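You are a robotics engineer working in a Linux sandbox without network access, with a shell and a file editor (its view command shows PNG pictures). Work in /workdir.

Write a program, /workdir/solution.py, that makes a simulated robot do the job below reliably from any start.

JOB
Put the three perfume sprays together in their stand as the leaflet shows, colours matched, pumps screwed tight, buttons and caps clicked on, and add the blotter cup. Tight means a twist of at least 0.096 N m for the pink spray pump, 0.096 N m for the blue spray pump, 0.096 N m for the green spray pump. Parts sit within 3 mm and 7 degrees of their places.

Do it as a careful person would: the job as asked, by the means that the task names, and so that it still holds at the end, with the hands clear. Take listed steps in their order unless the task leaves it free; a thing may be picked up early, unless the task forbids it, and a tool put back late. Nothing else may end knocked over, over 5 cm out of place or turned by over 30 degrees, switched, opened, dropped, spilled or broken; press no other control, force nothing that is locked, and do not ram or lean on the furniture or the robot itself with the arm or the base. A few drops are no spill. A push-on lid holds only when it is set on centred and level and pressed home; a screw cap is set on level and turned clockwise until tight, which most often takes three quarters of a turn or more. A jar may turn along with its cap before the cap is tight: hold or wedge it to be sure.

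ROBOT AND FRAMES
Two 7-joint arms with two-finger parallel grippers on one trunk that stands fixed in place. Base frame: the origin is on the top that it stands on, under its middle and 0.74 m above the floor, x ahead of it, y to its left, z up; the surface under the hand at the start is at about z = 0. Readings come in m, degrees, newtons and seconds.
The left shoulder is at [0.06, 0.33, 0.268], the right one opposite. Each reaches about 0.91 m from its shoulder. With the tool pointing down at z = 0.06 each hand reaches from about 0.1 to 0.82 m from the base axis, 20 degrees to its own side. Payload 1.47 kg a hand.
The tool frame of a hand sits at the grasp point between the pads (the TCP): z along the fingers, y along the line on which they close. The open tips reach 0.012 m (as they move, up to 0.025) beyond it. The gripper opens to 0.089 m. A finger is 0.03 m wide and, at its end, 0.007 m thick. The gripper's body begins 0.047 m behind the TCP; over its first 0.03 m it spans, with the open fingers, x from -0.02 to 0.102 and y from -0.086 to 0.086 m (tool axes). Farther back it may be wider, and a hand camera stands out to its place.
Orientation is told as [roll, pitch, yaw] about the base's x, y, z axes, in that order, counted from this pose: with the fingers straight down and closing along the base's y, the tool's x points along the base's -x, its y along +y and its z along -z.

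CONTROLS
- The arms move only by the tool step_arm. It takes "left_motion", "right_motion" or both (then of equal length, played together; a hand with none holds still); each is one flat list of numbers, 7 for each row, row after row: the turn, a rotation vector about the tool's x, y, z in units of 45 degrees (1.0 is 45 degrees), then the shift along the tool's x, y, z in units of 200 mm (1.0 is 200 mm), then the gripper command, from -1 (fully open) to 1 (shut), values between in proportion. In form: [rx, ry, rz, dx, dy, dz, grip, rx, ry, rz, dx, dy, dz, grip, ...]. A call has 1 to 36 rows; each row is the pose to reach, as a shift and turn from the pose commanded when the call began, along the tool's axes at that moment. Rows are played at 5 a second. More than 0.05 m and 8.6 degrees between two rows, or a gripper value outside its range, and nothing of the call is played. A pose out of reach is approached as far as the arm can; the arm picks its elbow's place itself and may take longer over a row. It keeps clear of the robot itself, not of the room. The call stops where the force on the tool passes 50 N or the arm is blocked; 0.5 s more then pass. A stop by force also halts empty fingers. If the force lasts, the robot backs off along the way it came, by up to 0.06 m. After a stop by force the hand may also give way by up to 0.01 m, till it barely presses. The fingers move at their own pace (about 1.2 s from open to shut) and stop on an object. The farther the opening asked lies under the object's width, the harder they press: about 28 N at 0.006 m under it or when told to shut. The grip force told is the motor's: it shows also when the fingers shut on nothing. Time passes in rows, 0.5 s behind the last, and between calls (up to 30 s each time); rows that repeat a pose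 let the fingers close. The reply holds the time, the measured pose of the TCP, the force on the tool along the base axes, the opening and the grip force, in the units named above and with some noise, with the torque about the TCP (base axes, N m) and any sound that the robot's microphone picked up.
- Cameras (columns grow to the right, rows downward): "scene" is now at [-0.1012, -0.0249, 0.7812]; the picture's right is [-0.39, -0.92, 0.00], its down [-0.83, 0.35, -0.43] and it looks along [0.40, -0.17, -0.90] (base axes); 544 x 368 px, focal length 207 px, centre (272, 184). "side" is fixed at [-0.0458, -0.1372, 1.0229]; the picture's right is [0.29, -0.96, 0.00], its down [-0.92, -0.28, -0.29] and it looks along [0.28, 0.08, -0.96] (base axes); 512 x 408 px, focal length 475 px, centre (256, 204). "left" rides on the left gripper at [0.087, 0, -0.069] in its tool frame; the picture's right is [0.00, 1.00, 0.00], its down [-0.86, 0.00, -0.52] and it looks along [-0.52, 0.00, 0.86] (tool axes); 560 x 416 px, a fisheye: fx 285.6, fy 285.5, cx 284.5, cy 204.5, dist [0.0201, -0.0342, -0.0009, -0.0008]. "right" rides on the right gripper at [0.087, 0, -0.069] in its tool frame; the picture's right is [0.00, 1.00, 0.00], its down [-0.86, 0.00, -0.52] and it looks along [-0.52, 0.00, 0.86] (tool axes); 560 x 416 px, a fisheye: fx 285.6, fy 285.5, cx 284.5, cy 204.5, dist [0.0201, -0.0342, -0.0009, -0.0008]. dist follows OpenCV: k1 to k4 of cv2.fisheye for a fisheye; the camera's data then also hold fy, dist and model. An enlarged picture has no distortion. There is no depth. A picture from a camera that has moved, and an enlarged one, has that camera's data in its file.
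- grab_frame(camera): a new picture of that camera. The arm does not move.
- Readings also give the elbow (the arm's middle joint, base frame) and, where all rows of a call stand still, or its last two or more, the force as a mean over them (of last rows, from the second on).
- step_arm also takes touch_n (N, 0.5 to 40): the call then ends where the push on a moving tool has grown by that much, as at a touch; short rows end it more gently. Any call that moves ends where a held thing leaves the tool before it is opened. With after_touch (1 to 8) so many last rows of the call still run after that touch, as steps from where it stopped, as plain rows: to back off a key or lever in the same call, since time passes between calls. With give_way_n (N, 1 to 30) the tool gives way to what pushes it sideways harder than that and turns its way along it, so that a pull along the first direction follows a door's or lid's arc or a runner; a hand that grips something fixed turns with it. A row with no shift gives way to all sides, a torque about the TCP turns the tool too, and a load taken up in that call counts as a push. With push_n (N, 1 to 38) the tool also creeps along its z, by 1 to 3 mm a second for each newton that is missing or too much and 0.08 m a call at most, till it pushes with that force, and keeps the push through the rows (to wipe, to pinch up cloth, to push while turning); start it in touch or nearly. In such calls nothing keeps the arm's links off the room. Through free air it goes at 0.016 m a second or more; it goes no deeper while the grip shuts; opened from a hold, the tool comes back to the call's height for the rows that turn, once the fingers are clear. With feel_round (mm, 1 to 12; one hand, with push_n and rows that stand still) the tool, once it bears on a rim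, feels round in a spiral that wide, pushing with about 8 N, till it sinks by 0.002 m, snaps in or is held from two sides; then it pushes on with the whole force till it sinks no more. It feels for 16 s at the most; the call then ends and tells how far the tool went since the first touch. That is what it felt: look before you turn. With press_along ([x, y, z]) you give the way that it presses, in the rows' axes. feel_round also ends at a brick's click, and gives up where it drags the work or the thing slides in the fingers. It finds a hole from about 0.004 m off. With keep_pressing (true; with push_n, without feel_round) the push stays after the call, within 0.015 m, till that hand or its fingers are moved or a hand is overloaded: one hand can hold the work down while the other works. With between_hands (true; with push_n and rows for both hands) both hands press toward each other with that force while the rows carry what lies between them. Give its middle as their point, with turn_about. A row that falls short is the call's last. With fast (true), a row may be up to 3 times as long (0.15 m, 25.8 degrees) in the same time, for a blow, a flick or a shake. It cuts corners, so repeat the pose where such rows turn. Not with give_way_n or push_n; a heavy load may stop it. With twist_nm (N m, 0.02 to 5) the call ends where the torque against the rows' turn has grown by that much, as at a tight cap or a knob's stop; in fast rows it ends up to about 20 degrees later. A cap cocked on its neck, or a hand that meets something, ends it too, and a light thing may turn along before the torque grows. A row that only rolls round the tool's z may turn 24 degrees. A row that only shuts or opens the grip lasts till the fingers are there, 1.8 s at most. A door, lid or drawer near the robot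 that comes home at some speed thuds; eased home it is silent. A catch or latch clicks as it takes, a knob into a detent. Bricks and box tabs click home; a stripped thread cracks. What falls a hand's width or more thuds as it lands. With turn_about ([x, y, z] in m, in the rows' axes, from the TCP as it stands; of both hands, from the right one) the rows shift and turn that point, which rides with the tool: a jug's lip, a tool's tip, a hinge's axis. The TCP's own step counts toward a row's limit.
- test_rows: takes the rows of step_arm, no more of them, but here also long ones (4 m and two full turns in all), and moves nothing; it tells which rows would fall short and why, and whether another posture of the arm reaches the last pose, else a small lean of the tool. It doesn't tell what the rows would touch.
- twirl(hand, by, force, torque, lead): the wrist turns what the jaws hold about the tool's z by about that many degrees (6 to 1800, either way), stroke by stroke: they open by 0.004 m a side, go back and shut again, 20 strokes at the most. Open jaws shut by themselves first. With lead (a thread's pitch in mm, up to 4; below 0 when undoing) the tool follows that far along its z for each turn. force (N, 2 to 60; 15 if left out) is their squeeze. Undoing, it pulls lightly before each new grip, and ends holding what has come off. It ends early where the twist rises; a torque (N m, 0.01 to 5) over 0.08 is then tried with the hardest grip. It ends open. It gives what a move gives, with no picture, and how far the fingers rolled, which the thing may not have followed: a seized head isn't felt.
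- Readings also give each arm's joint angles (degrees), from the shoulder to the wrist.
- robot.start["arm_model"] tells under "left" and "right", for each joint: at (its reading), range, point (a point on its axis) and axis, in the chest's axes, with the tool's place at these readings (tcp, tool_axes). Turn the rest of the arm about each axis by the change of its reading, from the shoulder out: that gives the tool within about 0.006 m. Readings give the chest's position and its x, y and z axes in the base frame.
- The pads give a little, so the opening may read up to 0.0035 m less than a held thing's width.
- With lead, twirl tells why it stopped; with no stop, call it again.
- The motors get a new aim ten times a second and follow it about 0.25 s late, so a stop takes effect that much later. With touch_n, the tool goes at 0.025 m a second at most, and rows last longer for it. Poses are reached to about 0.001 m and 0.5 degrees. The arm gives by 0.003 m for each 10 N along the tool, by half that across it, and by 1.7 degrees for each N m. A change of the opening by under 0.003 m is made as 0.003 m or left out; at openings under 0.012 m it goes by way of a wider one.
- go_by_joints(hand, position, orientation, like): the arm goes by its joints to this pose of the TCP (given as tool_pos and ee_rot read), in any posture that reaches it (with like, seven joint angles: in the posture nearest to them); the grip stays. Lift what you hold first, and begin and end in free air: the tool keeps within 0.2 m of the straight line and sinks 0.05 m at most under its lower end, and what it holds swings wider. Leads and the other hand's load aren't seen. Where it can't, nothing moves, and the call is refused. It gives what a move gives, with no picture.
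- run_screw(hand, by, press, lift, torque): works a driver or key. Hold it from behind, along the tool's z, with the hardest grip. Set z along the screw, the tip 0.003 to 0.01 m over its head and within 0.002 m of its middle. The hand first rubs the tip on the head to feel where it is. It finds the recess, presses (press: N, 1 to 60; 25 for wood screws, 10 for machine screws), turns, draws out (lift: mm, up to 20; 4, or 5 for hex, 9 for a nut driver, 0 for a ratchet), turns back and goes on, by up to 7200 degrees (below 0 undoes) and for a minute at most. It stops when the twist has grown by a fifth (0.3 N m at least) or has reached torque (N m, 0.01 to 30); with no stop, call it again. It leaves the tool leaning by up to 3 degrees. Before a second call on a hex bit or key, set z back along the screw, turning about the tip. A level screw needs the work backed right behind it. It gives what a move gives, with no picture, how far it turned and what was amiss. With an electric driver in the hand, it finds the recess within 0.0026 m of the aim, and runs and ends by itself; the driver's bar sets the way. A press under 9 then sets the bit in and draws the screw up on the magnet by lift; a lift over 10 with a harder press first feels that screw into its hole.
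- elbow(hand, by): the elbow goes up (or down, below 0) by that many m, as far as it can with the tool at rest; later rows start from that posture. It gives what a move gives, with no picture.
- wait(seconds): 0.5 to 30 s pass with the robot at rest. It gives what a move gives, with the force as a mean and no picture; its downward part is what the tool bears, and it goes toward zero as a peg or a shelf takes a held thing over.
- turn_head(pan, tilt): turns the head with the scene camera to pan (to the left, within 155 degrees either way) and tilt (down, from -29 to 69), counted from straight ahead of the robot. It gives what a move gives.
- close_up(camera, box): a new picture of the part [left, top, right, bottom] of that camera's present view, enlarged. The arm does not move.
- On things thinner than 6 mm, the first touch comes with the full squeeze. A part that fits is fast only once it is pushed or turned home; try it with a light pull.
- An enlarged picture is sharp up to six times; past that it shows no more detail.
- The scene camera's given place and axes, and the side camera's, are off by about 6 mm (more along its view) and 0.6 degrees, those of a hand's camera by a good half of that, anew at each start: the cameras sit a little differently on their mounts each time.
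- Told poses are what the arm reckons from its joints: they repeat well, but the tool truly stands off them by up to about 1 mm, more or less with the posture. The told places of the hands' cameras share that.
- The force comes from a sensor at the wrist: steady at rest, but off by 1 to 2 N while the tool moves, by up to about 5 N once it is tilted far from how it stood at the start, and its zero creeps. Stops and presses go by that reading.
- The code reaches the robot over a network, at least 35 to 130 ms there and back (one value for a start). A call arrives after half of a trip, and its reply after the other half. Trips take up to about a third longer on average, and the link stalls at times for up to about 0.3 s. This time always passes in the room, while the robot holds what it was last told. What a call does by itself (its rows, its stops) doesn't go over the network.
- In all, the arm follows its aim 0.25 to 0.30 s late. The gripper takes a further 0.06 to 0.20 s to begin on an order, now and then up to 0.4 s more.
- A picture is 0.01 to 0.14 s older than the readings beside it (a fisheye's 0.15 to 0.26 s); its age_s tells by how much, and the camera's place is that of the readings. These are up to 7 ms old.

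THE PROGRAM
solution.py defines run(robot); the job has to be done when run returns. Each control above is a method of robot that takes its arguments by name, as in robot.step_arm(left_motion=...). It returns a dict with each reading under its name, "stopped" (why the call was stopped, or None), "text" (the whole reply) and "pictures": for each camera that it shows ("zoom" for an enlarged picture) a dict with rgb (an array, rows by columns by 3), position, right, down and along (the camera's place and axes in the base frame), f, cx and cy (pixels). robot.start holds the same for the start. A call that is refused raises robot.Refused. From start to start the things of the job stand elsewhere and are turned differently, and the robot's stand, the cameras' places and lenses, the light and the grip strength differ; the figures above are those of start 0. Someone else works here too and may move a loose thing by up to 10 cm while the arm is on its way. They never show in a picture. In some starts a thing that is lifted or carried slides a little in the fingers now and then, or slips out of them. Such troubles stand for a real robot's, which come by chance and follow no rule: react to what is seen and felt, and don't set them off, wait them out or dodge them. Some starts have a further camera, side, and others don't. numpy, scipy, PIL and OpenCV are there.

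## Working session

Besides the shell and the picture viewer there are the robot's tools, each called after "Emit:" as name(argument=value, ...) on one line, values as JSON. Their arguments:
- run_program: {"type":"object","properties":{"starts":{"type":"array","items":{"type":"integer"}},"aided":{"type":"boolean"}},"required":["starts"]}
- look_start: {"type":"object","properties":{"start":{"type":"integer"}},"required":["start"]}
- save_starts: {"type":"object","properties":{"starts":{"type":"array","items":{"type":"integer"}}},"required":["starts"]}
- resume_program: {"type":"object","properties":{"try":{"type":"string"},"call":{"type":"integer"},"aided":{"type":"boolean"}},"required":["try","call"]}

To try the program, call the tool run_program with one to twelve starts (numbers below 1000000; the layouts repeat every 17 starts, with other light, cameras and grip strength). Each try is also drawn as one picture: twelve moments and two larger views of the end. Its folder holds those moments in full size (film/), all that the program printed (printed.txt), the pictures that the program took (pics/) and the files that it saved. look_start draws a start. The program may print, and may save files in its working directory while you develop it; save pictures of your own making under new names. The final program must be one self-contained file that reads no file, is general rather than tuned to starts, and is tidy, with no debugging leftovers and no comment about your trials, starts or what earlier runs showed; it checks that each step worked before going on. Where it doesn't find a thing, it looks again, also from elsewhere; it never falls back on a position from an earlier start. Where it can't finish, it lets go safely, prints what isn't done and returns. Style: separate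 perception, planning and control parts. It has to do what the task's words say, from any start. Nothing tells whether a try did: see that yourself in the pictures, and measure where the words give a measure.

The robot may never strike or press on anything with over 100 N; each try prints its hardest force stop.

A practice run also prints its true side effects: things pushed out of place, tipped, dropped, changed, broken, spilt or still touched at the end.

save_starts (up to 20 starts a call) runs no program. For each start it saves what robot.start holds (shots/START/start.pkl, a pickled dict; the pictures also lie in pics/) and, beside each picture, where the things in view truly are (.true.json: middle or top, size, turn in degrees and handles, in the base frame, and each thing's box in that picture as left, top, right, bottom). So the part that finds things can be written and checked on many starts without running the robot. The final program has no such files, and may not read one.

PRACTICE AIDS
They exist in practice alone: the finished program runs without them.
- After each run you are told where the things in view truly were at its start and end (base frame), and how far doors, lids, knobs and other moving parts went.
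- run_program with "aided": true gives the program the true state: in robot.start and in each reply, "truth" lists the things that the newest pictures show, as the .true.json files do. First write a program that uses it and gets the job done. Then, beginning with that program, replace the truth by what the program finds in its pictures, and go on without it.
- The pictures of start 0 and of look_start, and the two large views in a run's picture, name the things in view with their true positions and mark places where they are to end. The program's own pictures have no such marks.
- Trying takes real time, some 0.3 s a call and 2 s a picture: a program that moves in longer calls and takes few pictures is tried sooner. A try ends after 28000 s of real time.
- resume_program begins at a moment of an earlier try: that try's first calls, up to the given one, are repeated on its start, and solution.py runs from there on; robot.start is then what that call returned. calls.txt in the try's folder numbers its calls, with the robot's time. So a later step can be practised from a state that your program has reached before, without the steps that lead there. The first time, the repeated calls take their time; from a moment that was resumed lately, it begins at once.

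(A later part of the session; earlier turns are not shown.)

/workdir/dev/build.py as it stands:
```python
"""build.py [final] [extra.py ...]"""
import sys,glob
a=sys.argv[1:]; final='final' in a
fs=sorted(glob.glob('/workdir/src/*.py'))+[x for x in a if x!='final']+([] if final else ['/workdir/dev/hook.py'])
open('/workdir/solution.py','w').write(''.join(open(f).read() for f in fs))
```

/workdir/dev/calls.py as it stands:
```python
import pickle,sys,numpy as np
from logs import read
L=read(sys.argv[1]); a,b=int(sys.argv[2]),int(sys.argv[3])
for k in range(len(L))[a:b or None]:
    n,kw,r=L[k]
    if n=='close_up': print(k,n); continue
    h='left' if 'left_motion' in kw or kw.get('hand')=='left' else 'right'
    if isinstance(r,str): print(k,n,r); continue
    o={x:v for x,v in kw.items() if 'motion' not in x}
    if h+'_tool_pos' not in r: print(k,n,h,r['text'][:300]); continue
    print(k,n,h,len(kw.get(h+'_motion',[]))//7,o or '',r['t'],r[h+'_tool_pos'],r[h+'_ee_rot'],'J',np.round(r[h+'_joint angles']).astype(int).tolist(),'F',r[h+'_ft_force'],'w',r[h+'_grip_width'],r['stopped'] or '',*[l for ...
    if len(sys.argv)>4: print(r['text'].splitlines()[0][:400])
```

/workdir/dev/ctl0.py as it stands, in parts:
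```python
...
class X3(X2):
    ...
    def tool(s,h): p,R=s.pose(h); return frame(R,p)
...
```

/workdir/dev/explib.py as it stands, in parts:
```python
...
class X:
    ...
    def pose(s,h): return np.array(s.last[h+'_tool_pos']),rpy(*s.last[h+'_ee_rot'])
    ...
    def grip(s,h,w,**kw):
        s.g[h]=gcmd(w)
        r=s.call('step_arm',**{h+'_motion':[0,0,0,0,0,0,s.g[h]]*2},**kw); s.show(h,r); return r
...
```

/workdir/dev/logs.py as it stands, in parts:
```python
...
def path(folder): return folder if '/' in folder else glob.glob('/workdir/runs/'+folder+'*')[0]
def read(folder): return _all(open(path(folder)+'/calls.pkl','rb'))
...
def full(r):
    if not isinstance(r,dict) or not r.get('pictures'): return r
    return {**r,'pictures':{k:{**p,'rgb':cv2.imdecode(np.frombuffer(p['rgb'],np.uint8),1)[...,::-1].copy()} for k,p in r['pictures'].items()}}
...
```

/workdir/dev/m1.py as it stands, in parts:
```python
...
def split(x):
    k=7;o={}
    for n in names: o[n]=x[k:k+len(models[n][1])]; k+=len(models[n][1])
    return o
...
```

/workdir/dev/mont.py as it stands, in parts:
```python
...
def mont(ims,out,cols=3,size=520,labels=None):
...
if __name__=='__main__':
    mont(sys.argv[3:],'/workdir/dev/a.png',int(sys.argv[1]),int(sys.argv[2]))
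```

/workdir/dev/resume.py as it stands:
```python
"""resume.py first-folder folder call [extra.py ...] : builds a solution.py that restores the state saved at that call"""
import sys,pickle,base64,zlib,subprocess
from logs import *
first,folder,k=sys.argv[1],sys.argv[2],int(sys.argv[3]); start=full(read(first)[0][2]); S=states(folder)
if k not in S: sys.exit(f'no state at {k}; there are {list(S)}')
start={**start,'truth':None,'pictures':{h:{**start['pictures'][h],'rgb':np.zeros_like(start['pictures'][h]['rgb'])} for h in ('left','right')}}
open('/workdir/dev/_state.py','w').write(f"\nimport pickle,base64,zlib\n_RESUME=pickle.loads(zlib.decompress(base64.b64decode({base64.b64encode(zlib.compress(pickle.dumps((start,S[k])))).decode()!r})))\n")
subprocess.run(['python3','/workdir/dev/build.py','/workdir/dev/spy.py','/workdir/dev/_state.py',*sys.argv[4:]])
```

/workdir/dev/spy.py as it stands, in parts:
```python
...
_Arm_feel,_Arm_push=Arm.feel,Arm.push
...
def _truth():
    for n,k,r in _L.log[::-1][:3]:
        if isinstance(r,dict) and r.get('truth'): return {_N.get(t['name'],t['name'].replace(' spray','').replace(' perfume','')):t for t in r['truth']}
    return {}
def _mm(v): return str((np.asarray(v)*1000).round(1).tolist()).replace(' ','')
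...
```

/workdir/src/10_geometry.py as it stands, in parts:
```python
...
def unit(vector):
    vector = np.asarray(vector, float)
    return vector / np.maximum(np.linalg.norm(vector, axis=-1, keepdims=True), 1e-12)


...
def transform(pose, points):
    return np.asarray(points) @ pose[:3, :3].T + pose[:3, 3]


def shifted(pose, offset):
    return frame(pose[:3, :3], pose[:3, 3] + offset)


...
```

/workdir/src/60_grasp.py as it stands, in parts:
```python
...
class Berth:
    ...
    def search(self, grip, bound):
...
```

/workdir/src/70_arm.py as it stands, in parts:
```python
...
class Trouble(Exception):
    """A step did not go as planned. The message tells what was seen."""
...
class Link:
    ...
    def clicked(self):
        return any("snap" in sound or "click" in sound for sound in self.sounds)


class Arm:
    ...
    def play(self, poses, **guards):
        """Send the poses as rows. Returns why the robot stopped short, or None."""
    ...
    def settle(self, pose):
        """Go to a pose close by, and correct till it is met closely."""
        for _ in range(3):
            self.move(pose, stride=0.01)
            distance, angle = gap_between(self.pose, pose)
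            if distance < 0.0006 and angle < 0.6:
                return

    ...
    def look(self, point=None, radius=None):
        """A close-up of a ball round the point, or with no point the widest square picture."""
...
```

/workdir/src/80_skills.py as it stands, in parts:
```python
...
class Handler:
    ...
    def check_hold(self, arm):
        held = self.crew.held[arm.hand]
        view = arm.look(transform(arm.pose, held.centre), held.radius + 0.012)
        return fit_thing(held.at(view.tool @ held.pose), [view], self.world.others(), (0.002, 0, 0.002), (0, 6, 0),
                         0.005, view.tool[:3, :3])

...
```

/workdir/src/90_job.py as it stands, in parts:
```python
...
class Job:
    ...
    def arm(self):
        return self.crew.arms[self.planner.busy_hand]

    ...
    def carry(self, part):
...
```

Emit:
resume_program(try="024_start26", call=320, aided=true)

```text
start 26: the program ran to its end; ended at 685 s after 151 calls; force stops 0; side effects: sp button blue is still touched; picture: runs/025_start26/film.png
truly, at the start (base frame, m): marble perfume stand middle [0.306, -0.109, 0.014], turned -84.0 degrees; pink perfume bottle middle [0.426, -0.096, 0.031], turned 60.0 degrees; blue perfume bottle middle [0.324, 0.08, 0.031], turned 57.0 degrees; green perfume bottle middle [0.22, -0.106, 0.031], turned -89.0 degrees; blotter cup middle [0.186, -0.343, 0.042], turned -33.0 degrees; pink spray pump middle [0.31, -0.467, 0.012], turned 127.0 degrees; pink spray button middle [0.396, 0.031, 0.007], turned 137.0 degrees; pink spray cap middle [0.223, 0.06, 0.014], turned -52.0 degrees; blue spray pump middle [0.243, -0.171, 0.012], turned -32.0 degrees; blue spray button middle [0.258, 0.165, 0.007], turned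 -103.0 degrees; blue spray cap middle [0.373, 0.211, 0.014], turned -148.0 degrees; green spray pump middle [0.41, -0.261, 0.012], turned 107.0 degrees; green spray button middle [0.424, -0.185, 0.007], turned 7.0 degrees; green spray cap middle [0.311, 0.187, 0.014], turned -63.0 degrees; powder brush middle [0.445, -0.517, 0.034], turned -90.0 degrees; pump holder middle [0.32, -0.29, 0.025], turned -90.0 degrees
truly, at the end (base frame, m): marble perfume stand middle [0.306, -0.109, 0.014], turned -84.0 degrees; pink perfume bottle middle [0.426, -0.096, 0.031], turned 60.0 degrees; blue perfume bottle middle [0.303, -0.077, 0.043], turned 95.0 degrees; green perfume bottle middle [0.22, -0.106, 0.031], turned -89.0 degrees; blotter cup middle [0.186, -0.343, 0.042], turned -33.0 degrees; pink spray pump middle [0.31, -0.467, 0.012], turned 127.0 degrees; pink spray button middle [0.396, 0.031, 0.007], turned 137.0 degrees; pink spray cap middle [0.223, 0.06, 0.014], turned -52.0 degrees; blue spray pump middle [0.303, -0.077, 0.062], turned 68.0 degrees; blue spray button middle [0.3, -0.081, 0.1], turned -128.0 degrees; blue spray cap middle [0.373, 0.211, 0.014], turned -148.0 degrees; green spray pump middle [0.41, -0.261, 0.012], turned 107.0 degrees; green spray button middle [0.424, -0.185, 0.007], turned 7.0 degrees; green spray cap middle [0.311, 0.187, 0.014], turned -63.0 degrees; pump holder middle [0.32, -0.29, 0.025], turned -90.0 degrees; perfume spray leaflet middle [0.597, -0.153, 0.133], turned -91.0 degrees
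```

```bash
cd /workdir && grep -v meas runs/025_start26/dev.txt | cut -c1-260
```

```text
[0] PLAN blue button right 1.4 lean0 w13 u0 v5 to[ 0.302 -0.078  0.09 ] | c0.2 tilt0 cam75 o27 e1 l1 | c0.2 tilt0 cam51 o27 e1 l1 t 429.2
[17]   hold w12.7 a0.88/34 fit-belief [-0.2,-0.0,-0.4] -0.0 truth-belief [-0.0,-0.8,0.5] tilt 0 vs 0
[19]   hold w12.7 a1.00/35 fit-belief [-0.4,-0.1,-0.3] 1.1 truth-belief [0.2,-0.5,0.0] tilt 0 vs 0
[25]   hold w12.7 a0.85/33 fit-belief [0.0,-0.1,0.2] 1.3 truth-belief [-0.0,-0.7,0.4] tilt 0 vs 0
[34] try (0, 0) [0.1,-0.4,6.4] touch [0.7,0.1,3.2] push 11.8 [0.2,-0.1,1.1] pull False [ 0.1  0.1 -0.1] []
[43] try (0.7, 0) [0.7,-0.2,5.5] touch [1.0,-0.0,2.9] push 10.2 [0.6,-0.3,1.4] pull False [-0.1  0.  -0.1] []
[52] try (-0.7, 0) [-0.4,0.2,6.0] touch [-1.2,0.4,3.2] push 10.2 [0.0,-0.1,1.3] pull False [ 0.1  0.1 -0. ] []
[61] try (1.4, 0) [1.4,0.1,5.8] touch [1.8,-0.4,2.8] push 10.8 [1.6,0.1,1.1] pull False [ 0.   0.1 -0.1] []
[69] try (-1.4, 0) [-1.5,-0.2,6.2] touch [-1.3,-0.0,3.0] push 10.0 [-1.9,-0.2,2.9] pull False [-0.   0.2 -0. ] []
[81] try (0, 0.7) [-0.6,0.1,5.9] touch [-0.1,0.7,2.2] push 11.6 [0.6,-0.0,0.9] pull False [0.  0.2 0. ] []
[92] try (0, -0.7) [0.7,-0.1,5.4] touch [0.2,-0.2,2.7] push 11.7 [0.4,0.0,1.0] pull False [ 0.1  0.1 -0.1] []
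[102] try (0, 1.4) [-0.3,1.5,6.2] touch [0.5,1.2,3.5] push 11.5 [-0.2,-0.0,1.1] pull False [ 0.1  0.1 -0.1] []
[112] try (0, -1.4) [-0.1,-1.3,6.0] touch [0.2,-1.3,2.4] push 10.1 [0.4,-0.6,1.1] pull False [0.2 0.  0. ] []
[120] try (2.1, 0) [1.9,-0.4,5.7] touch [1.6,-0.2,2.7] push 10.2 [1.4,0.5,1.1] pull False [ 0.1  0.1 -0. ] []
[129] try (-2.1, 0) [-2.1,0.2,6.2] touch [-1.6,0.3,2.8] push 12.0 [-2.2,0.4,2.9] pull False [0.2 0.1 0. ] []
[134] round (2, 0) [2.5,-0.1,3.0] -> [2.2,0.2,1.0] 17.2 None [-0.6 -1.   8. ] []
[134] right joints allow a turn about the tool's z of: [190.0, -180.0] the right tool went since the first touch: [-0.0007, -0.0005, -0.0008]
[135]   hold w12.7 a0.71/17 fit-belief [0.3,0.1,-0.0] 0.7 truth-belief [0.2,-0.0,0.1] tilt 2 vs 1
[136] pull False [1.3,-0.4,4.7]
[141] round (0, 2) [0.3,1.4,2.4] -> [0.6,0.2,0.5] 17.2 None [-0.2  0.2  7.9] []
[141] right joints allow a turn about the tool's z of: [190.0, -180.0] the right tool went since the first touch: [-0.0014, 0.0, -0.0009]
[142]   hold w12.7 a0.71/17 fit-belief [0.1,-0.1,0.1] 0.8 truth-belief [0.3,-0.1,0.6] tilt 2 vs 1
[143] pull False [-1.3,0.1,3.9]
[148] round (-2, -1) [-2.0,-0.8,2.8] -> [-2.8,-0.7,2.8] 17.3 None [-0.3 -0.4  8. ] []
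[148] right joints allow a turn about the tool's z of: [190.0, -180.0] the right tool went since the first touch: [-0.0016, -0.0008, -0.0002]
[149]   hold w12.7 a0.81/21 fit-belief [0.5,-0.5,0.1] 1.3 truth-belief [0.3,-0.3,0.3] tilt 3 vs 1
[150] pull False [-5.6,-0.9,5.4]
[151] CRASH                                            ~~~~~~~~~~^^^^^^^^^^^^^^^^^^^^^   File "solution.py", line 1494, in settle     self.move(pose, stride=0.01)     ~~~~~~~~~^^^^^^^^^^^^^^^^^^^   File "solution.py", line 1489, in move     raise Blocked(f"the
[151] real s 277 cpu 3 MB 238 {'test_rows': 1, 'step_arm': 266, 'close_up': 8}
```

```bash
cd /workdir && cat > dev/e2.py <<'E'

def experiment(job):
    H,w=job.handler,job.world
    def lower(arm,tool,lift):
        fwd=unit(np.cross(tool[:3,1],-Z)); side=tool[:3,1]
        def off(): return _mm((arm.pose[:3,3]-tool[:3,3])@np.column_stack([fwd,side,Z]))
        def see():
            arm.look(transform(tool,0.02*Z),0.02); T=_truth(); t=T.get('blue button'); return (len(_L.log)-1, t and (_mm(np.array(t['centre'])-T['blue pump']['centre']),t.get('tilt')))
        for a,b,n in [(0.5,0,10),(1.5,0,10),(-.5,0,10),(.5,1.2,10),(.5,-1.2,10),(2.1,0,10),(0.5,0,4),(1.5,0,4),(0.5,0,1),(0.5,0,16),(1.7,0.5,16),(-1,0.5,16)]:
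            aim=shifted(tool,(a*fwd+b*side)/1000); arm.settle(shifted(aim,.006*Z)); zero=arm.force
            _Arm_feel(arm,shifted(aim,-.001*Z),2.0,.002); o1=off()
            f=_Arm_push(arm,n,tool[2,3]-.004) if n>1 else 0; o2=off(); F=((arm.force-zero)@np.column_stack([fwd,side,Z])).round(1); s0=see()
            arm.grip(0.027); s1=see(); arm.play([arm.aim]*10); s2=see()
            print('try',(a,b,n),'touch',o1,'push',round(f,1),o2,F,'held',s0,'free',s1,s2,job.crew.link.sounds)
            if not s2[1] or job.crew.link.sounds: break
            arm.settle(shifted(tool,0.0005*fwd+0.001*Z)); arm.grip(0)
            pulled=_Arm_feel(arm,shifted(arm.aim,.006*Z),3.0,.002)
            if pulled: print('pull',arm.force); break
        raise Trouble('end')
    H.lower=lower
    job.carry(w['blue button'])
E
python3 dev/resume.py 024_start26 024_start26 320 dev/e2.py
```

```text
(no output)
```

Emit:
resume_program(try="024_start26", call=320, aided=true)

```text
start 26: the program ran to its end; ended at 717 s after 224 calls; force stops 0; side effects: none; picture: runs/026_start26/film.png
truly, at the start (base frame, m): marble perfume stand middle [0.306, -0.109, 0.014], turned -84.0 degrees; pink perfume bottle middle [0.426, -0.096, 0.031], turned 60.0 degrees; blue perfume bottle middle [0.324, 0.08, 0.031], turned 57.0 degrees; green perfume bottle middle [0.22, -0.106, 0.031], turned -89.0 degrees; blotter cup middle [0.186, -0.343, 0.042], turned -33.0 degrees; pink spray pump middle [0.31, -0.467, 0.012], turned 127.0 degrees; pink spray button middle [0.396, 0.031, 0.007], turned 137.0 degrees; pink spray cap middle [0.223, 0.06, 0.014], turned -52.0 degrees; blue spray pump middle [0.243, -0.171, 0.012], turned -32.0 degrees; blue spray button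 middle [0.258, 0.165, 0.007], turned -103.0 degrees; blue spray cap middle [0.373, 0.211, 0.014], turned -148.0 degrees; green spray pump middle [0.41, -0.261, 0.012], turned 107.0 degrees; green spray button middle [0.424, -0.185, 0.007], turned 7.0 degrees; green spray cap middle [0.311, 0.187, 0.014], turned -63.0 degrees; powder brush middle [0.445, -0.517, 0.034], turned -90.0 degrees; pump holder middle [0.32, -0.29, 0.025], turned -90.0 degrees
truly, at the end (base frame, m): marble perfume stand middle [0.306, -0.109, 0.014], turned -84.0 degrees; pink perfume bottle middle [0.426, -0.096, 0.031], turned 60.0 degrees; blue perfume bottle middle [0.303, -0.078, 0.043], turned 96.0 degrees; green perfume bottle middle [0.22, -0.106, 0.031], turned -89.0 degrees; blotter cup middle [0.186, -0.343, 0.042], turned -33.0 degrees; pink spray pump middle [0.31, -0.467, 0.012], turned 127.0 degrees; pink spray button middle [0.396, 0.031, 0.007], turned 137.0 degrees; pink spray cap middle [0.223, 0.06, 0.014], turned -52.0 degrees; blue spray pump middle [0.303, -0.078, 0.062], turned 68.0 degrees; blue spray button middle [0.128, -0.151, 0.006], turned 103.0 degrees; blue spray cap middle [0.373, 0.211, 0.014], turned -148.0 degrees; green spray pump middle [0.41, -0.261, 0.012], turned 107.0 degrees; green spray button middle [0.424, -0.185, 0.007], turned 7.0 degrees; green spray cap middle [0.311, 0.187, 0.014], turned -63.0 degrees; pump holder middle [0.32, -0.29, 0.025], turned -90.0 degrees; perfume spray leaflet middle [0.597, -0.153, 0.133], turned -91.0 degrees
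```

```bash
cd /workdir && grep -v meas runs/026_start26/dev.txt | cut -c1-260
```

```text
[0] PLAN blue button right 1.4 lean0 w13 u0 v5 to[ 0.302 -0.078  0.09 ] | c0.2 tilt0 cam75 o27 e1 l1 | c0.2 tilt0 cam51 o27 e1 l1 t 429.2
[17]   hold w12.7 a0.85/34 fit-belief [-0.4,-0.1,-0.7] -0.0 truth-belief [-0.3,-0.7,0.5] tilt 0 vs 0
[19]   hold w12.7 a1.00/35 fit-belief [-0.7,0.2,-0.4] 1.0 truth-belief [-0.0,-0.3,0.2] tilt 0 vs 0
[25]   hold w12.7 a0.91/36 fit-belief [-0.4,0.2,-0.5] 1.0 truth-belief [-0.1,-0.1,0.4] tilt 0 vs 0
[37] try (0.5, 0, 10) touch [1.1,0.2,2.4] push 10.2 [0.3,0.0,1.1] [ 0.1 -0.1  0.4] held (33, ('[0.0,0.0,36.0]', 1)) free (35, ('[-173.0,-82.0,-56.0]', 88)) (37, ('[-175.0,-73.0,-56.0]', 90)) []
[54] try (1.5, 0, 10) touch [1.9,-0.2,-0.0] push 11.1 [2.1,-0.1,-0.0] [-0.1 -0.1  1. ] held (50, ('[-175.0,-73.0,-56.0]', 90)) free (52, ('[-175.0,-73.0,-56.0]', 90)) (54, ('[-175.0,-73.0,-56.0]', 90)) []
[72] try (-0.5, 0, 10) touch [-0.8,-0.0,0.2] push 10.9 [-0.7,-0.2,-0.0] [0.1 0.  1. ] held (68, ('[-175.0,-74.0,-56.0]', 90)) free (70, ('[-175.0,-73.0,-56.0]', 90)) (72, ('[-175.0,-73.0,-56.0]', 90)) []
[88] try (0.5, 1.2, 10) touch [0.2,1.1,0.1] push 10.4 [0.2,1.1,-0.0] [0.2 0.2 0.8] held (84, ('[-175.0,-74.0,-56.0]', 90)) free (86, ('[-175.0,-73.0,-56.0]', 90)) (88, ('[-175.0,-73.0,-56.0]', 90)) []
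[105] try (0.5, -1.2, 10) touch [0.0,-1.1,-0.2] push 10.5 [0.4,-1.1,-0.3] [-0.3  0.   0.8] held (101, ('[-175.0,-73.0,-56.0]', 90)) free (103, ('[-175.0,-73.0,-56.0]', 90)) (105, ('[-175.0,-73.0,-56.0]', 90)) []
[124] try (2.1, 0, 10) touch [1.8,-0.3,0.1] push 11.5 [1.7,-0.3,-0.0] [-0.3  0.   0.9] held (120, ('[-175.0,-74.0,-56.0]', 90)) free (122, ('[-175.0,-73.0,-56.0]', 90)) (124, ('[-175.0,-73.0,-56.0]', 90)) []
[139] try (0.5, 0, 4) touch [0.5,-0.0,0.1] push 5.2 [1.0,0.2,0.1] [ 0.1 -0.2  0.6] held (135, ('[-175.0,-74.0,-56.0]', 90)) free (137, ('[-175.0,-74.0,-56.0]', 90)) (139, ('[-175.0,-74.0,-56.0]', 90)) []
[153] try (1.5, 0, 4) touch [1.2,0.3,0.1] push 5.4 [1.4,0.4,0.1] [-0.2 -0.1  0.8] held (149, ('[-175.0,-74.0,-56.0]', 90)) free (151, ('[-175.0,-73.0,-56.0]', 90)) (153, ('[-175.0,-73.0,-56.0]', 90)) []
[165] try (0.5, 0, 1) touch [1.2,-0.3,0.1] push 0 [1.2,-0.3,0.1] [ 0.1 -0.   1.4] held (161, ('[-175.0,-73.0,-56.0]', 90)) free (163, ('[-175.0,-73.0,-56.0]', 90)) (165, ('[-175.0,-73.0,-56.0]', 90)) []
[184] try (0.5, 0, 16) touch [1.1,-0.3,-0.0] push 18.1 [1.0,-0.3,-0.0] [-0.3  0.1  0.8] held (180, ('[-175.0,-74.0,-56.0]', 90)) free (182, ('[-175.0,-73.0,-56.0]', 90)) (184, ('[-175.0,-73.0,-56.0]', 90)) []
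[203] try (1.7, 0.5, 16) touch [1.5,0.9,0.2] push 16.9 [1.5,1.1,-0.2] [-0.3 -0.1  2.7] held (199, ('[-175.0,-74.0,-56.0]', 90)) free (201, ('[-175.0,-73.0,-56.0]', 90)) (203, ('[-175.0,-73.0,-56.0]', 90)) []
[220] try (-1, 0.5, 16) touch [-0.8,0.7,0.1] push 17.2 [-1.1,0.9,-0.4] [-0.1 -0.4  2.6] held (216, ('[-175.0,-73.0,-56.0]', 90)) free (218, ('[-175.0,-73.0,-56.0]', 90)) (220, ('[-175.0,-73.0,-56.0]', 90)) []
[224] CRASH     ~~~~~~~~~~~~~~~~~~^^^^^^^^^^^^^^^^^^^^^^^^^^^^^^^^^^^^^^^^^^^^^^^^^^^^^^^^^^^^^^^^^^^^^^^^^^^^^^^^^^^^^^^^^^^^^^^^^^^   File "solution.py", line 1838, in place     self.lower(arm, target @ inverse(self.crew.held[arm.hand].pose), hold.loaded[-1]
[224] real s 202 cpu 3 MB 236 {'test_rows': 1, 'step_arm': 170, 'close_up': 28}
```

```bash
cd /workdir && cat > dev/pics.py <<'E'
"""pics.py folder cols size k k k ... (k:x,y,half crops)"""
import sys; from logs import *; from mont import mont
L=read(sys.argv[1]); ims=[]
for a in sys.argv[4:]:
    k,*c=a.replace(':',',').split(','); im=next(iter(full(L[int(k)][2])['pictures'].values()))['rgb'][...,::-1].copy()
    if c: x,y,h=map(int,c); im=im[max(y-h,0):y+h,max(x-h,0):x+h]
    ims.append(im)
mont(ims,'/workdir/dev/a.png',int(sys.argv[2]),int(sys.argv[3]),sys.argv[4:])
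E
python3 dev/pics.py 026_start26 4 380 19 22 33 35; python3 dev/calls.py 026_start26 26 36 | cut -c1-220; python3 - <<'E'
import sys; sys.path.insert(0,'/workdir/dev')
from logs import *
L=read('026_start26'); print([t for t in L[33][2]['truth'] if 'blue spray' in t['name']])
E
```

```text
26 step_arm right 3  472.7 [0.3024, -0.078, 0.1237] [0.1, -0.1, -129.4] J [47, -14, -1, 150, 0, 44, -4] F [0.2, 0.1, 0.1] w 0.0127 
27 step_arm right 6 {'touch_n': 2.0} 474.1 [0.303, -0.0781, 0.1198] [0.1, -0.1, -129.4] J [47, -13, -1, 150, 0, 43, -4] F [0.2, -0.1, 0.3] w 0.0127 stopped in row 4 (right hand): the force on the tool changed by as much 
28 step_arm right 2  475.2 [0.303, -0.0781, 0.1198] [0.1, -0.1, -129.4] J [47, -13, -1, 150, 0, 43, -4] F [0.1, 0.0, 0.0] w 0.0127 
29 step_arm right 3  476.4 [0.3035, -0.0777, 0.1197] [0.1, 0.0, -129.4] J [47, -13, -1, 150, 0, 43, -4] F [-0.5, -0.7, 3.9] w 0.0127 
30 step_arm right 3  477.6 [0.3028, -0.0782, 0.1189] [0.1, 0.2, -129.4] J [47, -13, -1, 151, 0, 42, -4] F [-0.4, 0.5, 6.2] w 0.0127 
31 step_arm right 3  478.9 [0.3028, -0.0783, 0.1184] [-0.2, 0.5, -129.0] J [47, -13, -1, 151, 0, 42, -5] F [0.6, -1.5, 10.5] w 0.0127 
32 step_arm right 5  480.5 [0.3023, -0.0786, 0.1185] [-0.3, 0.5, -128.9] J [47, -13, -1, 151, 0, 42, -5] F [0.2, 0.1, 0.3] w 0.0127 
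33 close_up
34 step_arm right 2  482.1 [0.3024, -0.0784, 0.1185] [-0.4, 0.7, -128.9] J [47, -14, -1, 151, 0, 42, -6] F [0.1, 0.1, 0.0] w 0.0268 
35 close_up
[{'name': 'blue spray pump', 'centre': [0.302, -0.078, 0.062], 'size': [0.024, 0.024, 0.063], 'yaw': 68.0, 'tilt': 0, 'foot_top_z': [0.03, 0.094]}, {'name': 'blue spray button', 'centre': [0.302, -0.078, 0.098], 'size': [0.013, 0.013, 0.013], 'yaw': -127.0, 'tilt': 1, 'foot_top_z': [0.091, 0.105]}, {'name': 'blue spray cap', 'centre': [0.373, 0.211, 0.014], 'size': [0.024, 0.024, 0.027], 'yaw': -148.0, 'tilt': 0, 'foot_top_z': [0.0, 0.027]}]
```

View /workdir/dev/a.png

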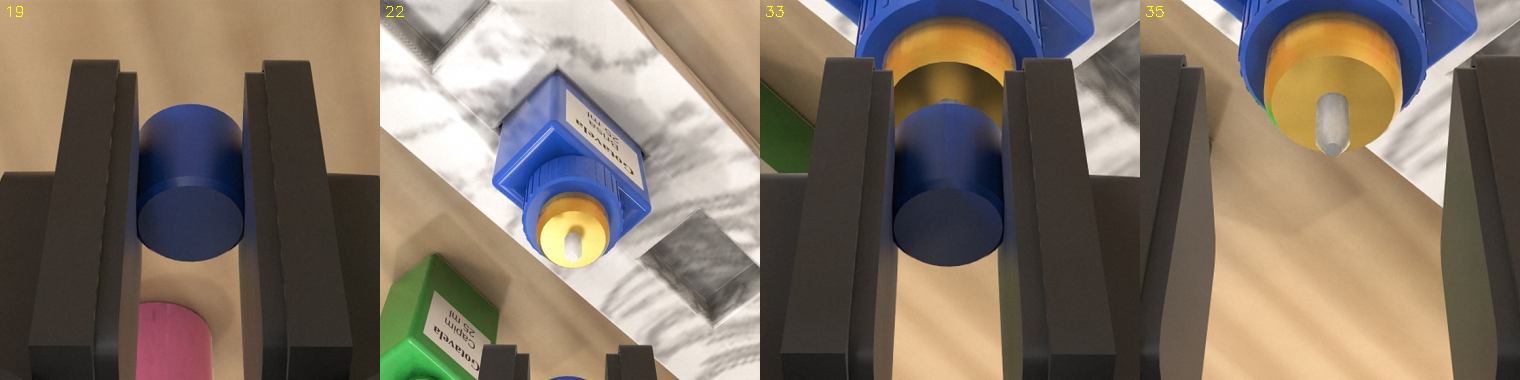

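```bash
cd /workdir && for r in 022_start17 022_start18 023_start21 023_start22; do echo $r; python3 - $r <<'E'
import sys,re
on=False
for l in open('/workdir/runs/'+sys.argv[1]+'/dev.txt'):
    if 'PLAN' in l: on='button' in l; n=0
    if on and re.search('feel|push|insp',l) and n<7 : n+=1; print(re.sub(r' +',' ',l.strip().split(']',1)[1]).replace('short by ','').replace('over floor ','').replace('button','')[:52].split(' F ')[0],end=' |'+('\n' if n==7 else ''))
E
done
```

```text
022_start17
 feel True [0.6,0.0,4.1] | push 8.0 9.1 0.7 [] | insp pink  0.88 0.99 0.99 [0.0,-0.0,5.9] err [0.0,1 | feel True [0.9,-0.2,8.3] | push 44.0 14.8 4.8 ['heard: snap'] | insp pink  0.80 1.00 1.00 [-0.0,-0.0,0.1] err [-0.3 | feel True [0.1,0.0,4.8] | push 8.0 9.8 2.8 ['heard: snap'] | feel True [-0.4,0.2,5.1] | push 8.0 9.9 3.0 ['heard: snap'] | feel True [0.1,-0.0,4.9] | push 8.0 8.0 2.9 ['heard: snap'] | feel True [0.1,0.1,4.9] |
 feel True [-0.2,-0.2,4.0] | push 8.0 8.6 1.9 ['heard: snap'] | insp green  0.99 0.81 1.00 [-0.0,-0.0,6.5] err [0.5 | feel True [1.0,0.2,8.8] | push 44.0 21.6 4.9 ['heard: snap'] | insp green  0.76 1.00 1.00 [-0.0,-0.0,0.5] err [0.5 |022_start18
 feel True [0.5,0.2,4.4] | push 8.0 9.0 1.4 [] | insp pink  1.00 1.00 1.00 [-0.0,-0.0,6.6] err [0.6, | feel True [0.2,0.1,9.0] | push 44.0 21.9 4.8 ['heard: snap'] | insp pink  1.00 1.00 1.00 [-0.0,-0.0,0.6] err [0.5, | feel True [0.5,0.1,3.5] | push 8.0 9.7 0.2 ['heard: snap'] | insp blue  0.96 0.56 1.00 [0.0,0.0,5.6] err [0.5,0. | feel True [0.5,-0.1,8.3] | push 44.0 14.5 5.5 ['heard: snap'] | insp blue  0.89 1.00 1.00 [0.0,0.0,1.5] err [0.8,0. | feel True [0.4,-0.0,4.5] | push 8.0 8.7 1.4 ['heard: snap'] | insp green  0.79 0.98 0.98 [0.0,0.0,6.6] err [-0.0, | feel True [0.3,-0.1,8.8] | push 44.0 23.6 4.5 ['heard: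 snap'] | insp green  0.79 1.00 1.00 [-0.0,0.0,0.2] err [0.5, |023_start21
 feel True [1.2,0.5,2.4] | push 10.0 9.2 0.0 | insp pink  1.00 1.00 1.00 [-0.0,-0.0,6.5] err [0.5, | insp pink  1.00 1.00 1.00 [-0.0,-0.0,6.5] err [0.5, | feel True [0.8,0.3,8.0] | push 42.0 13.6 4.6 snap | insp pink  1.00 1.00 1.00 [-0.0,-0.0,2.3] err [0.5, |
 feel True [0.5,-0.2,2.9] | push 10.0 10.8 0.2 snap | insp blue  0.98 1.00 1.00 [-0.0,-0.0,5.6] err [-0.0 | insp blue  1.00 1.00 1.00 [-0.0,-0.0,5.1] err [-0.0 | feel True [0.4,-0.3,8.5] | push 42.0 18.2 3.6 snap | insp blue  1.00 1.00 1.00 [-0.0,-0.0,-0.0] err [-0. |
 feel True [0.1,0.2,3.2] | push 10.0 10.4 0.1 snap | insp green  1.00 1.00 1.00 [-0.0,-0.0,6.5] err [0.1 | insp green  1.00 1.00 1.00 [-0.0,-0.0,6.0] err [0.1 | feel True [0.1,0.8,8.4] | push 42.0 20.5 3.8 snap | insp green  1.00 1.00 1.00 [-0.0,-0.0,-0.0] err [0. |
023_start22
 feel True [0.1,-0.1,2.2] | push 10.0 8.8 -0.1 | insp pink  0.96 1.00 1.00 [-0.0,-0.0,6.0] err [-0.7 | insp pink  1.00 1.00 1.00 [-0.0,-0.0,5.6] err [-0.7 | feel True [0.5,0.0,8.7] | push 42.0 16.8 4.3 snap | insp pink  1.00 1.00 1.00 [-0.0,-0.0,-0.0] err [-0. |
 feel True [0.3,0.0,3.5] | push 10.0 10.6 2.0 snap thud | feel True [0.0,0.4,3.6] | push 10.0 10.7 2.0 snap thud | feel True [0.4,-0.1,3.4] | push 10.0 11.1 1.9 snap thud | feel True [0.6,0.2,3.5] |
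 feel True [1.0,-0.4,3.1] | push 10.0 10.1 1.6 snap thud | feel True [0.4,-0.0,3.7] | push 10.0 11.3 0.7 snap thud | insp blue  0.89 0.89 0.86 [-0.0,0.0,6.5] err [-0.2, | insp blue  0.93 0.95 0.92 [-0.0,0.0,6.5] err [-0.2, | feel True [0.9,-0.7,10.0] |
 feel True [0.1,0.2,7.9] | push 10.0 11.2 6.0 snap | feel True [0.4,-0.2,7.6] | push 10.0 10.4 6.2 snap | feel True [-0.0,-0.2,7.8] | push 10.0 10.9 6.0 snap | feel True [-0.1,-0.1,8.2] |
 feel True [0.8,-0.1,8.1] | push 10.0 10.1 4.3 snap | feel True [-0.0,-0.4,6.4] | push 10.0 10.6 4.2 snap | feel True [0.2,-0.5,6.1] | push 10.0 11.1 4.2 snap | feel True [0.9,-0.8,5.9] |
```

```bash
cd /workdir && cat > dev/e2.py <<'E'

def experiment(job):
    H,w=job.handler,job.world
    def lower(arm,tool,lift):
        fwd=unit(np.cross(tool[:3,1],-Z)); side=tool[:3,1]; B=np.column_stack([fwd,side,Z])
        def off(): return _mm((arm.pose[:3,3]-tool[:3,3])@B)
        def see():
            arm.look(transform(tool,0.02*Z),0.02); T=_truth(); t=T.get('blue button'); return (len(_L.log)-1, t and (_mm(np.array(t['centre'])-T['blue pump']['centre']),t.get('tilt')))
        def curve(zs):
            out=[]
            for z in zs:
                arm.play([shifted(tool,0.0005*fwd+z*Z/1000)]*4); out.append(f"{z}:{(arm.pose[2,3]-tool[2,3])*1000:.1f}/{(arm.force-zero)[2]:.1f}")
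            return ' '.join(out)
        arm.settle(shifted(tool,.0005*fwd+.006*Z)); arm.play([arm.aim]*3); zero=arm.force
        print('curve',curve([4,3,2,1,0,-1,-2,-3,-4,-3,-2,-1,0,1,2,3,4,6]))
        for zs in ([3,2,1.5],[3,1,0,1,1.5],[3,1,-2,0,1,2],[3,1,-2,-4,-1,1,2.5]):
            print('curve',curve(zs),off()); s0=see()
            arm.grip(0.018); s1=see(); arm.play([arm.aim]*10); s2=see()
            print('held',s0,'free',s1,s2,job.crew.link.sounds)
            if not s2[1] or s2[1][1]>30: break
            arm.grip(0); curve([6])
        raise Trouble('end')
    H.lower=lower
    job.carry(w['blue button'])
E
python3 dev/resume.py 024_start26 024_start26 320 dev/e2.py
```

```text
(no output)
```

Emit:
resume_program(try="024_start26", call=320, aided=true)

```text
start 26: the program ran to its end; ended at 558 s after 94 calls; force stops 0; side effects: none; picture: runs/027_start26/film.png
truly, at the start (base frame, m): marble perfume stand middle [0.306, -0.109, 0.014], turned -84.0 degrees; pink perfume bottle middle [0.426, -0.096, 0.031], turned 60.0 degrees; blue perfume bottle middle [0.324, 0.08, 0.031], turned 57.0 degrees; green perfume bottle middle [0.22, -0.106, 0.031], turned -89.0 degrees; blotter cup middle [0.186, -0.343, 0.042], turned -33.0 degrees; pink spray pump middle [0.31, -0.467, 0.012], turned 127.0 degrees; pink spray button middle [0.396, 0.031, 0.007], turned 137.0 degrees; pink spray cap middle [0.223, 0.06, 0.014], turned -52.0 degrees; blue spray pump middle [0.243, -0.171, 0.012], turned -32.0 degrees; blue spray button middle [0.258, 0.165, 0.007], turned -103.0 degrees; blue spray cap middle [0.373, 0.211, 0.014], turned -148.0 degrees; green spray pump middle [0.41, -0.261, 0.012], turned 107.0 degrees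; green spray button middle [0.424, -0.185, 0.007], turned 7.0 degrees; green spray cap middle [0.311, 0.187, 0.014], turned -63.0 degrees; powder brush middle [0.445, -0.517, 0.034], turned -90.0 degrees; pump holder middle [0.32, -0.29, 0.025], turned -90.0 degrees
truly, at the end (base frame, m): marble perfume stand middle [0.306, -0.109, 0.014], turned -84.0 degrees; pink perfume bottle middle [0.426, -0.096, 0.031], turned 60.0 degrees; blue perfume bottle middle [0.303, -0.078, 0.043], turned 96.0 degrees; green perfume bottle middle [0.22, -0.106, 0.031], turned -89.0 degrees; blotter cup middle [0.186, -0.343, 0.042], turned -33.0 degrees; pink spray pump middle [0.31, -0.467, 0.012], turned 127.0 degrees; pink spray button middle [0.396, 0.031, 0.007], turned 137.0 degrees; pink spray cap middle [0.223, 0.06, 0.014], turned -52.0 degrees; blue spray pump middle [0.303, -0.078, 0.062], turned 68.0 degrees; blue spray button middle [0.414, -0.036, 0.006], turned 124.0 degrees; blue spray cap middle [0.373, 0.211, 0.014], turned -148.0 degrees; green spray pump middle [0.41, -0.261, 0.012], turned 107.0 degrees; green spray button middle [0.424, -0.185, 0.007], turned 7.0 degrees; green spray cap middle [0.311, 0.187, 0.014], turned -63.0 degrees; pump holder middle [0.32, -0.29, 0.025], turned -90.0 degrees; perfume spray leaflet middle [0.597, -0.153, 0.133], turned -91.0 degrees
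```

```bash
cd /workdir && grep -E 'curve|held' runs/027_start26/dev.txt | cut -c1-300
```

```text
[47] curve 4:4.3/-0.1 3:3.6/0.2 2:3.1/1.6 1:2.3/3.1 0:1.9/4.7 -1:1.4/6.4 -2:1.4/6.7 -3:1.2/8.8 -4:1.1/10.6 -3:1.0/8.9 -2:1.0/6.9 -1:1.0/4.6 0:1.1/2.9 1:1.2/0.8 2:2.2/-0.0 3:3.2/-0.1 4:4.3/-0.1 6:6.4/-0.3
[50] curve 3:3.3/0.2 2:3.0/1.9 1.5:2.8/2.6 [0.9,0.0,2.8]
[55] held (51, ('[0.0,0.0,38.0]', 0)) free (53, ('[0.0,0.0,38.0]', 1)) (55, ('[0.0,0.0,38.0]', 1)) []
[62] curve 3:3.6/-0.1 1:1.7/0.2 0:1.2/1.6 1:1.2/0.5 1.5:1.2/0.1 [0.8,-0.0,1.2]
[67] held (63, ('[0.0,0.0,38.0]', 1)) free (65, ('[0.0,0.0,38.0]', 1)) (67, ('[0.0,0.0,38.0]', 1)) []
[75] curve 3:3.4/-0.1 1:1.7/1.0 -2:0.9/4.8 0:0.9/2.8 1:1.0/0.4 2:2.0/-0.0 [1.0,0.1,2.0]
[80] held (76, ('[0.0,0.0,38.0]', 1)) free (78, ('[-1.0,0.0,38.0]', 2)) (80, ('[-1.0,0.0,38.0]', 2)) []
[89] curve 3:3.6/-0.1 1:1.6/0.6 -2:0.5/4.4 -4:-0.0/8.5 -1:-0.0/2.8 1:1.0/0.0 2.5:2.9/-0.1 [1.0,0.3,2.9]
[94] held (90, ('[0.0,0.0,39.0]', 2)) free (92, ('[113.0,39.0,-55.0]', 90)) (94, ('[111.0,42.0,-56.0]', 90)) []
[94] CRASH     ~~~~~~~~~~~~~~~~~~^^^^^^^^^^^^^^^^^^^^^^^^^^^^^^^^^^^^^^^^^^^^^^^^^^^^^^^^^^^^^^^^^^^^^^^^^^^^^^^^^^^^^^^^^^^^^^^^^^^   File "solution.py", line 1838, in place     self.lower(arm, target @ inverse(self.crew.held[arm.hand].pose), hold.loaded[-1][2] - 0.005)     ~~~~~~~~~~^^^^^^^^^^^^^^
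```

```bash
cd /workdir && cat > dev/e2.py <<'E'

def experiment(job):
    H,w=job.handler,job.world
    def lower(arm,tool,lift):
        fwd=unit(np.cross(tool[:3,1],-Z)); side=tool[:3,1]; B=np.column_stack([fwd,side,Z])
        def off(): return _mm((arm.pose[:3,3]-tool[:3,3])@B)
        def see():
            arm.look(transform(tool,0.02*Z),0.02); T=_truth(); t=T.get('blue button'); return (len(_L.log)-1, t and (_mm(np.array(t['centre'])-T['blue pump']['centre']),t.get('tilt')))
        for n,o in [(6,.018),(10,.018),(14,.018),(6,.027),(14,.027),(10,.027),(18,.027),(22,.027)]:
            aim=shifted(tool,.0005*fwd); arm.settle(shifted(aim,.008*Z)); zero=arm.force
            _Arm_feel(arm,shifted(aim,-.001*Z),2.0,.002); o1=off()
            f=_Arm_push(arm,n,tool[2,3]-.008,job.crew.link.clicked); o2=off(); F=((arm.force-zero)@B).round(1); s0=see()
            arm.grip(o); s1=see(); arm.play([arm.aim]*10); s2=see()
            print('try',n,o,'touch',o1,'push',round(f,1),o2,F,'held',s0,'free',s1,s2,job.crew.link.sounds)
            if not s2[1] or s2[1][1]>30 or job.crew.link.sounds: break
            arm.grip(0); fs=[]
            for k in range(4): arm.play([shifted(arm.aim,.001*Z)]*3); fs.append(round((arm.force-zero)[2],1))
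            print('   pull',*fs)
        raise Trouble('end')
    H.lower=lower
    job.carry(w['blue button'])
E
python3 dev/resume.py 024_start26 024_start26 320 dev/e2.py
```

```text
(no output)
```

Emit:
resume_program(try="024_start26", call=320, aided=true)

```text
start 26: the program ran to its end; ended at 509 s after 57 calls; force stops 0; side effects: none; picture: runs/028_start26/film.png
truly, at the start (base frame, m): marble perfume stand middle [0.306, -0.109, 0.014], turned -84.0 degrees; pink perfume bottle middle [0.426, -0.096, 0.031], turned 60.0 degrees; blue perfume bottle middle [0.324, 0.08, 0.031], turned 57.0 degrees; green perfume bottle middle [0.22, -0.106, 0.031], turned -89.0 degrees; blotter cup middle [0.186, -0.343, 0.042], turned -33.0 degrees; pink spray pump middle [0.31, -0.467, 0.012], turned 127.0 degrees; pink spray button middle [0.396, 0.031, 0.007], turned 137.0 degrees; pink spray cap middle [0.223, 0.06, 0.014], turned -52.0 degrees; blue spray pump middle [0.243, -0.171, 0.012], turned -32.0 degrees; blue spray button middle [0.258, 0.165, 0.007], turned -103.0 degrees; blue spray cap middle [0.373, 0.211, 0.014], turned -148.0 degrees; green spray pump middle [0.41, -0.261, 0.012], turned 107.0 degrees; green spray button middle [0.424, -0.185, 0.007], turned 7.0 degrees; green spray cap middle [0.311, 0.187, 0.014], turned -63.0 degrees; powder brush middle [0.445, -0.517, 0.034], turned -90.0 degrees; pump holder middle [0.32, -0.29, 0.025], turned -90.0 degrees
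truly, at the end (base frame, m): marble perfume stand middle [0.306, -0.109, 0.014], turned -84.0 degrees; pink perfume bottle middle [0.426, -0.096, 0.031], turned 60.0 degrees; blue perfume bottle middle [0.303, -0.078, 0.043], turned 97.0 degrees; green perfume bottle middle [0.22, -0.106, 0.031], turned -89.0 degrees; blotter cup middle [0.186, -0.343, 0.042], turned -33.0 degrees; pink spray pump middle [0.31, -0.467, 0.012], turned 127.0 degrees; pink spray button middle [0.396, 0.031, 0.007], turned 137.0 degrees; pink spray cap middle [0.223, 0.06, 0.014], turned -52.0 degrees; blue spray pump middle [0.303, -0.078, 0.062], turned 69.0 degrees; blue spray button middle [0.3, -0.082, 0.098], turned -134.0 degrees; blue spray cap middle [0.373, 0.211, 0.014], turned -148.0 degrees; green spray pump middle [0.41, -0.261, 0.012], turned 107.0 degrees; green spray button middle [0.424, -0.185, 0.007], turned 7.0 degrees; green spray cap middle [0.311, 0.187, 0.014], turned -63.0 degrees; pump holder middle [0.32, -0.29, 0.025], turned -90.0 degrees; perfume spray leaflet middle [0.597, -0.153, 0.133], turned -91.0 degrees
```

```bash
cd /workdir && grep -E 'try|pull' runs/028_start26/dev.txt | cut -c1-300
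```

```text
[37] try 6 0.018 touch [0.9,0.3,2.8] push 6.3 [1.0,-0.3,1.6] [ 0.1 -0.1  0.5] held (33, ('[0.0,0.0,37.0]', 0)) free (35, ('[-1.0,0.0,38.0]', 5)) (37, ('[-1.0,0.0,38.0]', 5)) []
[42]    pull -0.0 -0.0 -0.2 -0.2
[57] try 10 0.018 touch [0.8,-0.1,0.9] push 11.5 [0.7,0.1,-0.8] [ 0.1 -0.1  0.6] held (53, ('[-1.0,0.0,36.0]', 5)) free (55, ('[-3.0,-4.0,36.0]', 47)) (57, ('[-3.0,-4.0,36.0]', 47)) []
```

```bash
cd /workdir && python3 - <<'E'
s=open('dev/e2.py').read()
s=s.replace("for n,o in [(6,.018),(10,.018),(14,.018),(6,.027),(14,.027),(10,.027),(18,.027),(22,.027)]:","for n,o in [(24,.018),(14,.018),(18,.027),(22,.027)]:")
s=s.replace("f=_Arm_push(arm,n,tool[2,3]-.008,job.crew.link.clicked);","cv=[]; f=_Arm_push(arm,n,tool[2,3]-.006,lambda: cv.append(f'{(arm.pose[2,3]-tool[2,3])*1000:.1f}/{(arm.force-zero)[2]:.1f}') or job.crew.link.clicked()); print('try',*cv); H.check_hold(arm);")
open('dev/e2.py','w').write(s)
E
python3 dev/resume.py 024_start26 024_start26 320 dev/e2.py
```

```text
(no output)
```

Emit:
resume_program(try="024_start26", call=320, aided=true)

```text
start 26: the program ran to its end; ended at 493 s after 45 calls; force stops 0; side effects: none; picture: runs/029_start26/film.png
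truly, at the start (base frame, m): marble perfume stand middle [0.306, -0.109, 0.014], turned -84.0 degrees; pink perfume bottle middle [0.426, -0.096, 0.031], turned 60.0 degrees; blue perfume bottle middle [0.324, 0.08, 0.031], turned 57.0 degrees; green perfume bottle middle [0.22, -0.106, 0.031], turned -89.0 degrees; blotter cup middle [0.186, -0.343, 0.042], turned -33.0 degrees; pink spray pump middle [0.31, -0.467, 0.012], turned 127.0 degrees; pink spray button middle [0.396, 0.031, 0.007], turned 137.0 degrees; pink spray cap middle [0.223, 0.06, 0.014], turned -52.0 degrees; blue spray pump middle [0.243, -0.171, 0.012], turned -32.0 degrees; blue spray button middle [0.258, 0.165, 0.007], turned -103.0 degrees; blue spray cap middle [0.373, 0.211, 0.014], turned -148.0 degrees; green spray pump middle [0.41, -0.261, 0.012], turned 107.0 degrees; green spray button middle [0.424, -0.185, 0.007], turned 7.0 degrees; green spray cap middle [0.311, 0.187, 0.014], turned -63.0 degrees; powder brush middle [0.445, -0.517, 0.034], turned -90.0 degrees; pump holder middle [0.32, -0.29, 0.025], turned -90.0 degrees
truly, at the end (base frame, m): marble perfume stand middle [0.306, -0.109, 0.014], turned -84.0 degrees; pink perfume bottle middle [0.426, -0.096, 0.031], turned 60.0 degrees; blue perfume bottle middle [0.303, -0.078, 0.043], turned 97.0 degrees; green perfume bottle middle [0.22, -0.106, 0.031], turned -89.0 degrees; blotter cup middle [0.186, -0.343, 0.042], turned -33.0 degrees; pink spray pump middle [0.31, -0.467, 0.012], turned 127.0 degrees; pink spray button middle [0.396, 0.031, 0.007], turned 137.0 degrees; pink spray cap middle [0.223, 0.06, 0.014], turned -52.0 degrees; blue spray pump middle [0.303, -0.078, 0.062], turned 69.0 degrees;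 blue spray button middle [0.303, -0.078, 0.092], turned -128.0 degrees; blue spray cap middle [0.373, 0.211, 0.014], turned -148.0 degrees; green spray pump middle [0.41, -0.261, 0.012], turned 107.0 degrees; green spray button middle [0.424, -0.185, 0.007], turned 7.0 degrees; green spray cap middle [0.311, 0.187, 0.014], turned -63.0 degrees; pump holder middle [0.32, -0.29, 0.025], turned -90.0 degrees; perfume spray leaflet middle [0.597, -0.153, 0.133], turned -91.0 degrees
```

```bash
cd /workdir && grep -E 'try|pull|hold' runs/029_start26/dev.txt | cut -c1-300
```

```text
[17]   hold w12.7 a0.82/34 fit-belief [-0.2,-0.1,-0.4] -0.4 truth-belief [0.1,-0.1,0.5] tilt 0 vs 0
[19]   hold w12.7 a1.00/35 fit-belief [-0.4,0.1,-0.7] 0.8 truth-belief [-0.3,-0.3,-0.1] tilt 0 vs 0
[25]   hold w12.7 a0.94/32 fit-belief [-0.4,0.2,-0.5] 0.7 truth-belief [-0.9,-0.4,-0.7] tilt 0 vs 0
[39] try 3.0/3.0 1.8/6.3 1.3/10.6 1.0/14.0 -0.2/15.5 -0.6/19.0 -1.4/23.6 -1.7/23.9 -1.8/23.9
[40]   hold w12.7 a0.94/17 fit-belief [-0.6,0.1,0.4] 0.2 truth-belief [0.1,-0.7,0.9] tilt 0 vs 1
[45] try 24 0.018 touch [1.2,0.4,3.5] push 23.6 [0.1,-0.0,-5.8] [ 0.6 -0.   1.4] held (41, ('[0.0,0.0,30.0]', 0)) free (43, ('[0.0,0.0,30.0]', 0)) (45, ('[0.0,0.0,30.0]', 0)) ['heard: snap']
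[45] CRASH     ~~~~~~~~~~~~~~~~~~^^^^^^^^^^^^^^^^^^^^^^^^^^^^^^^^^^^^^^^^^^^^^^^^^^^^^^^^^^^^^^^^^^^^^^^^^^^^^^^^^^^^^^^^^^^^^^^^^^^   File "solution.py", line 1838, in place     self.lower(arm, target @ inverse(self.crew.held[arm.hand].pose), hold.loaded[-1][2] - 0.005)     ~~~~~~~~~~^^^^^^^^^^^^^^
```

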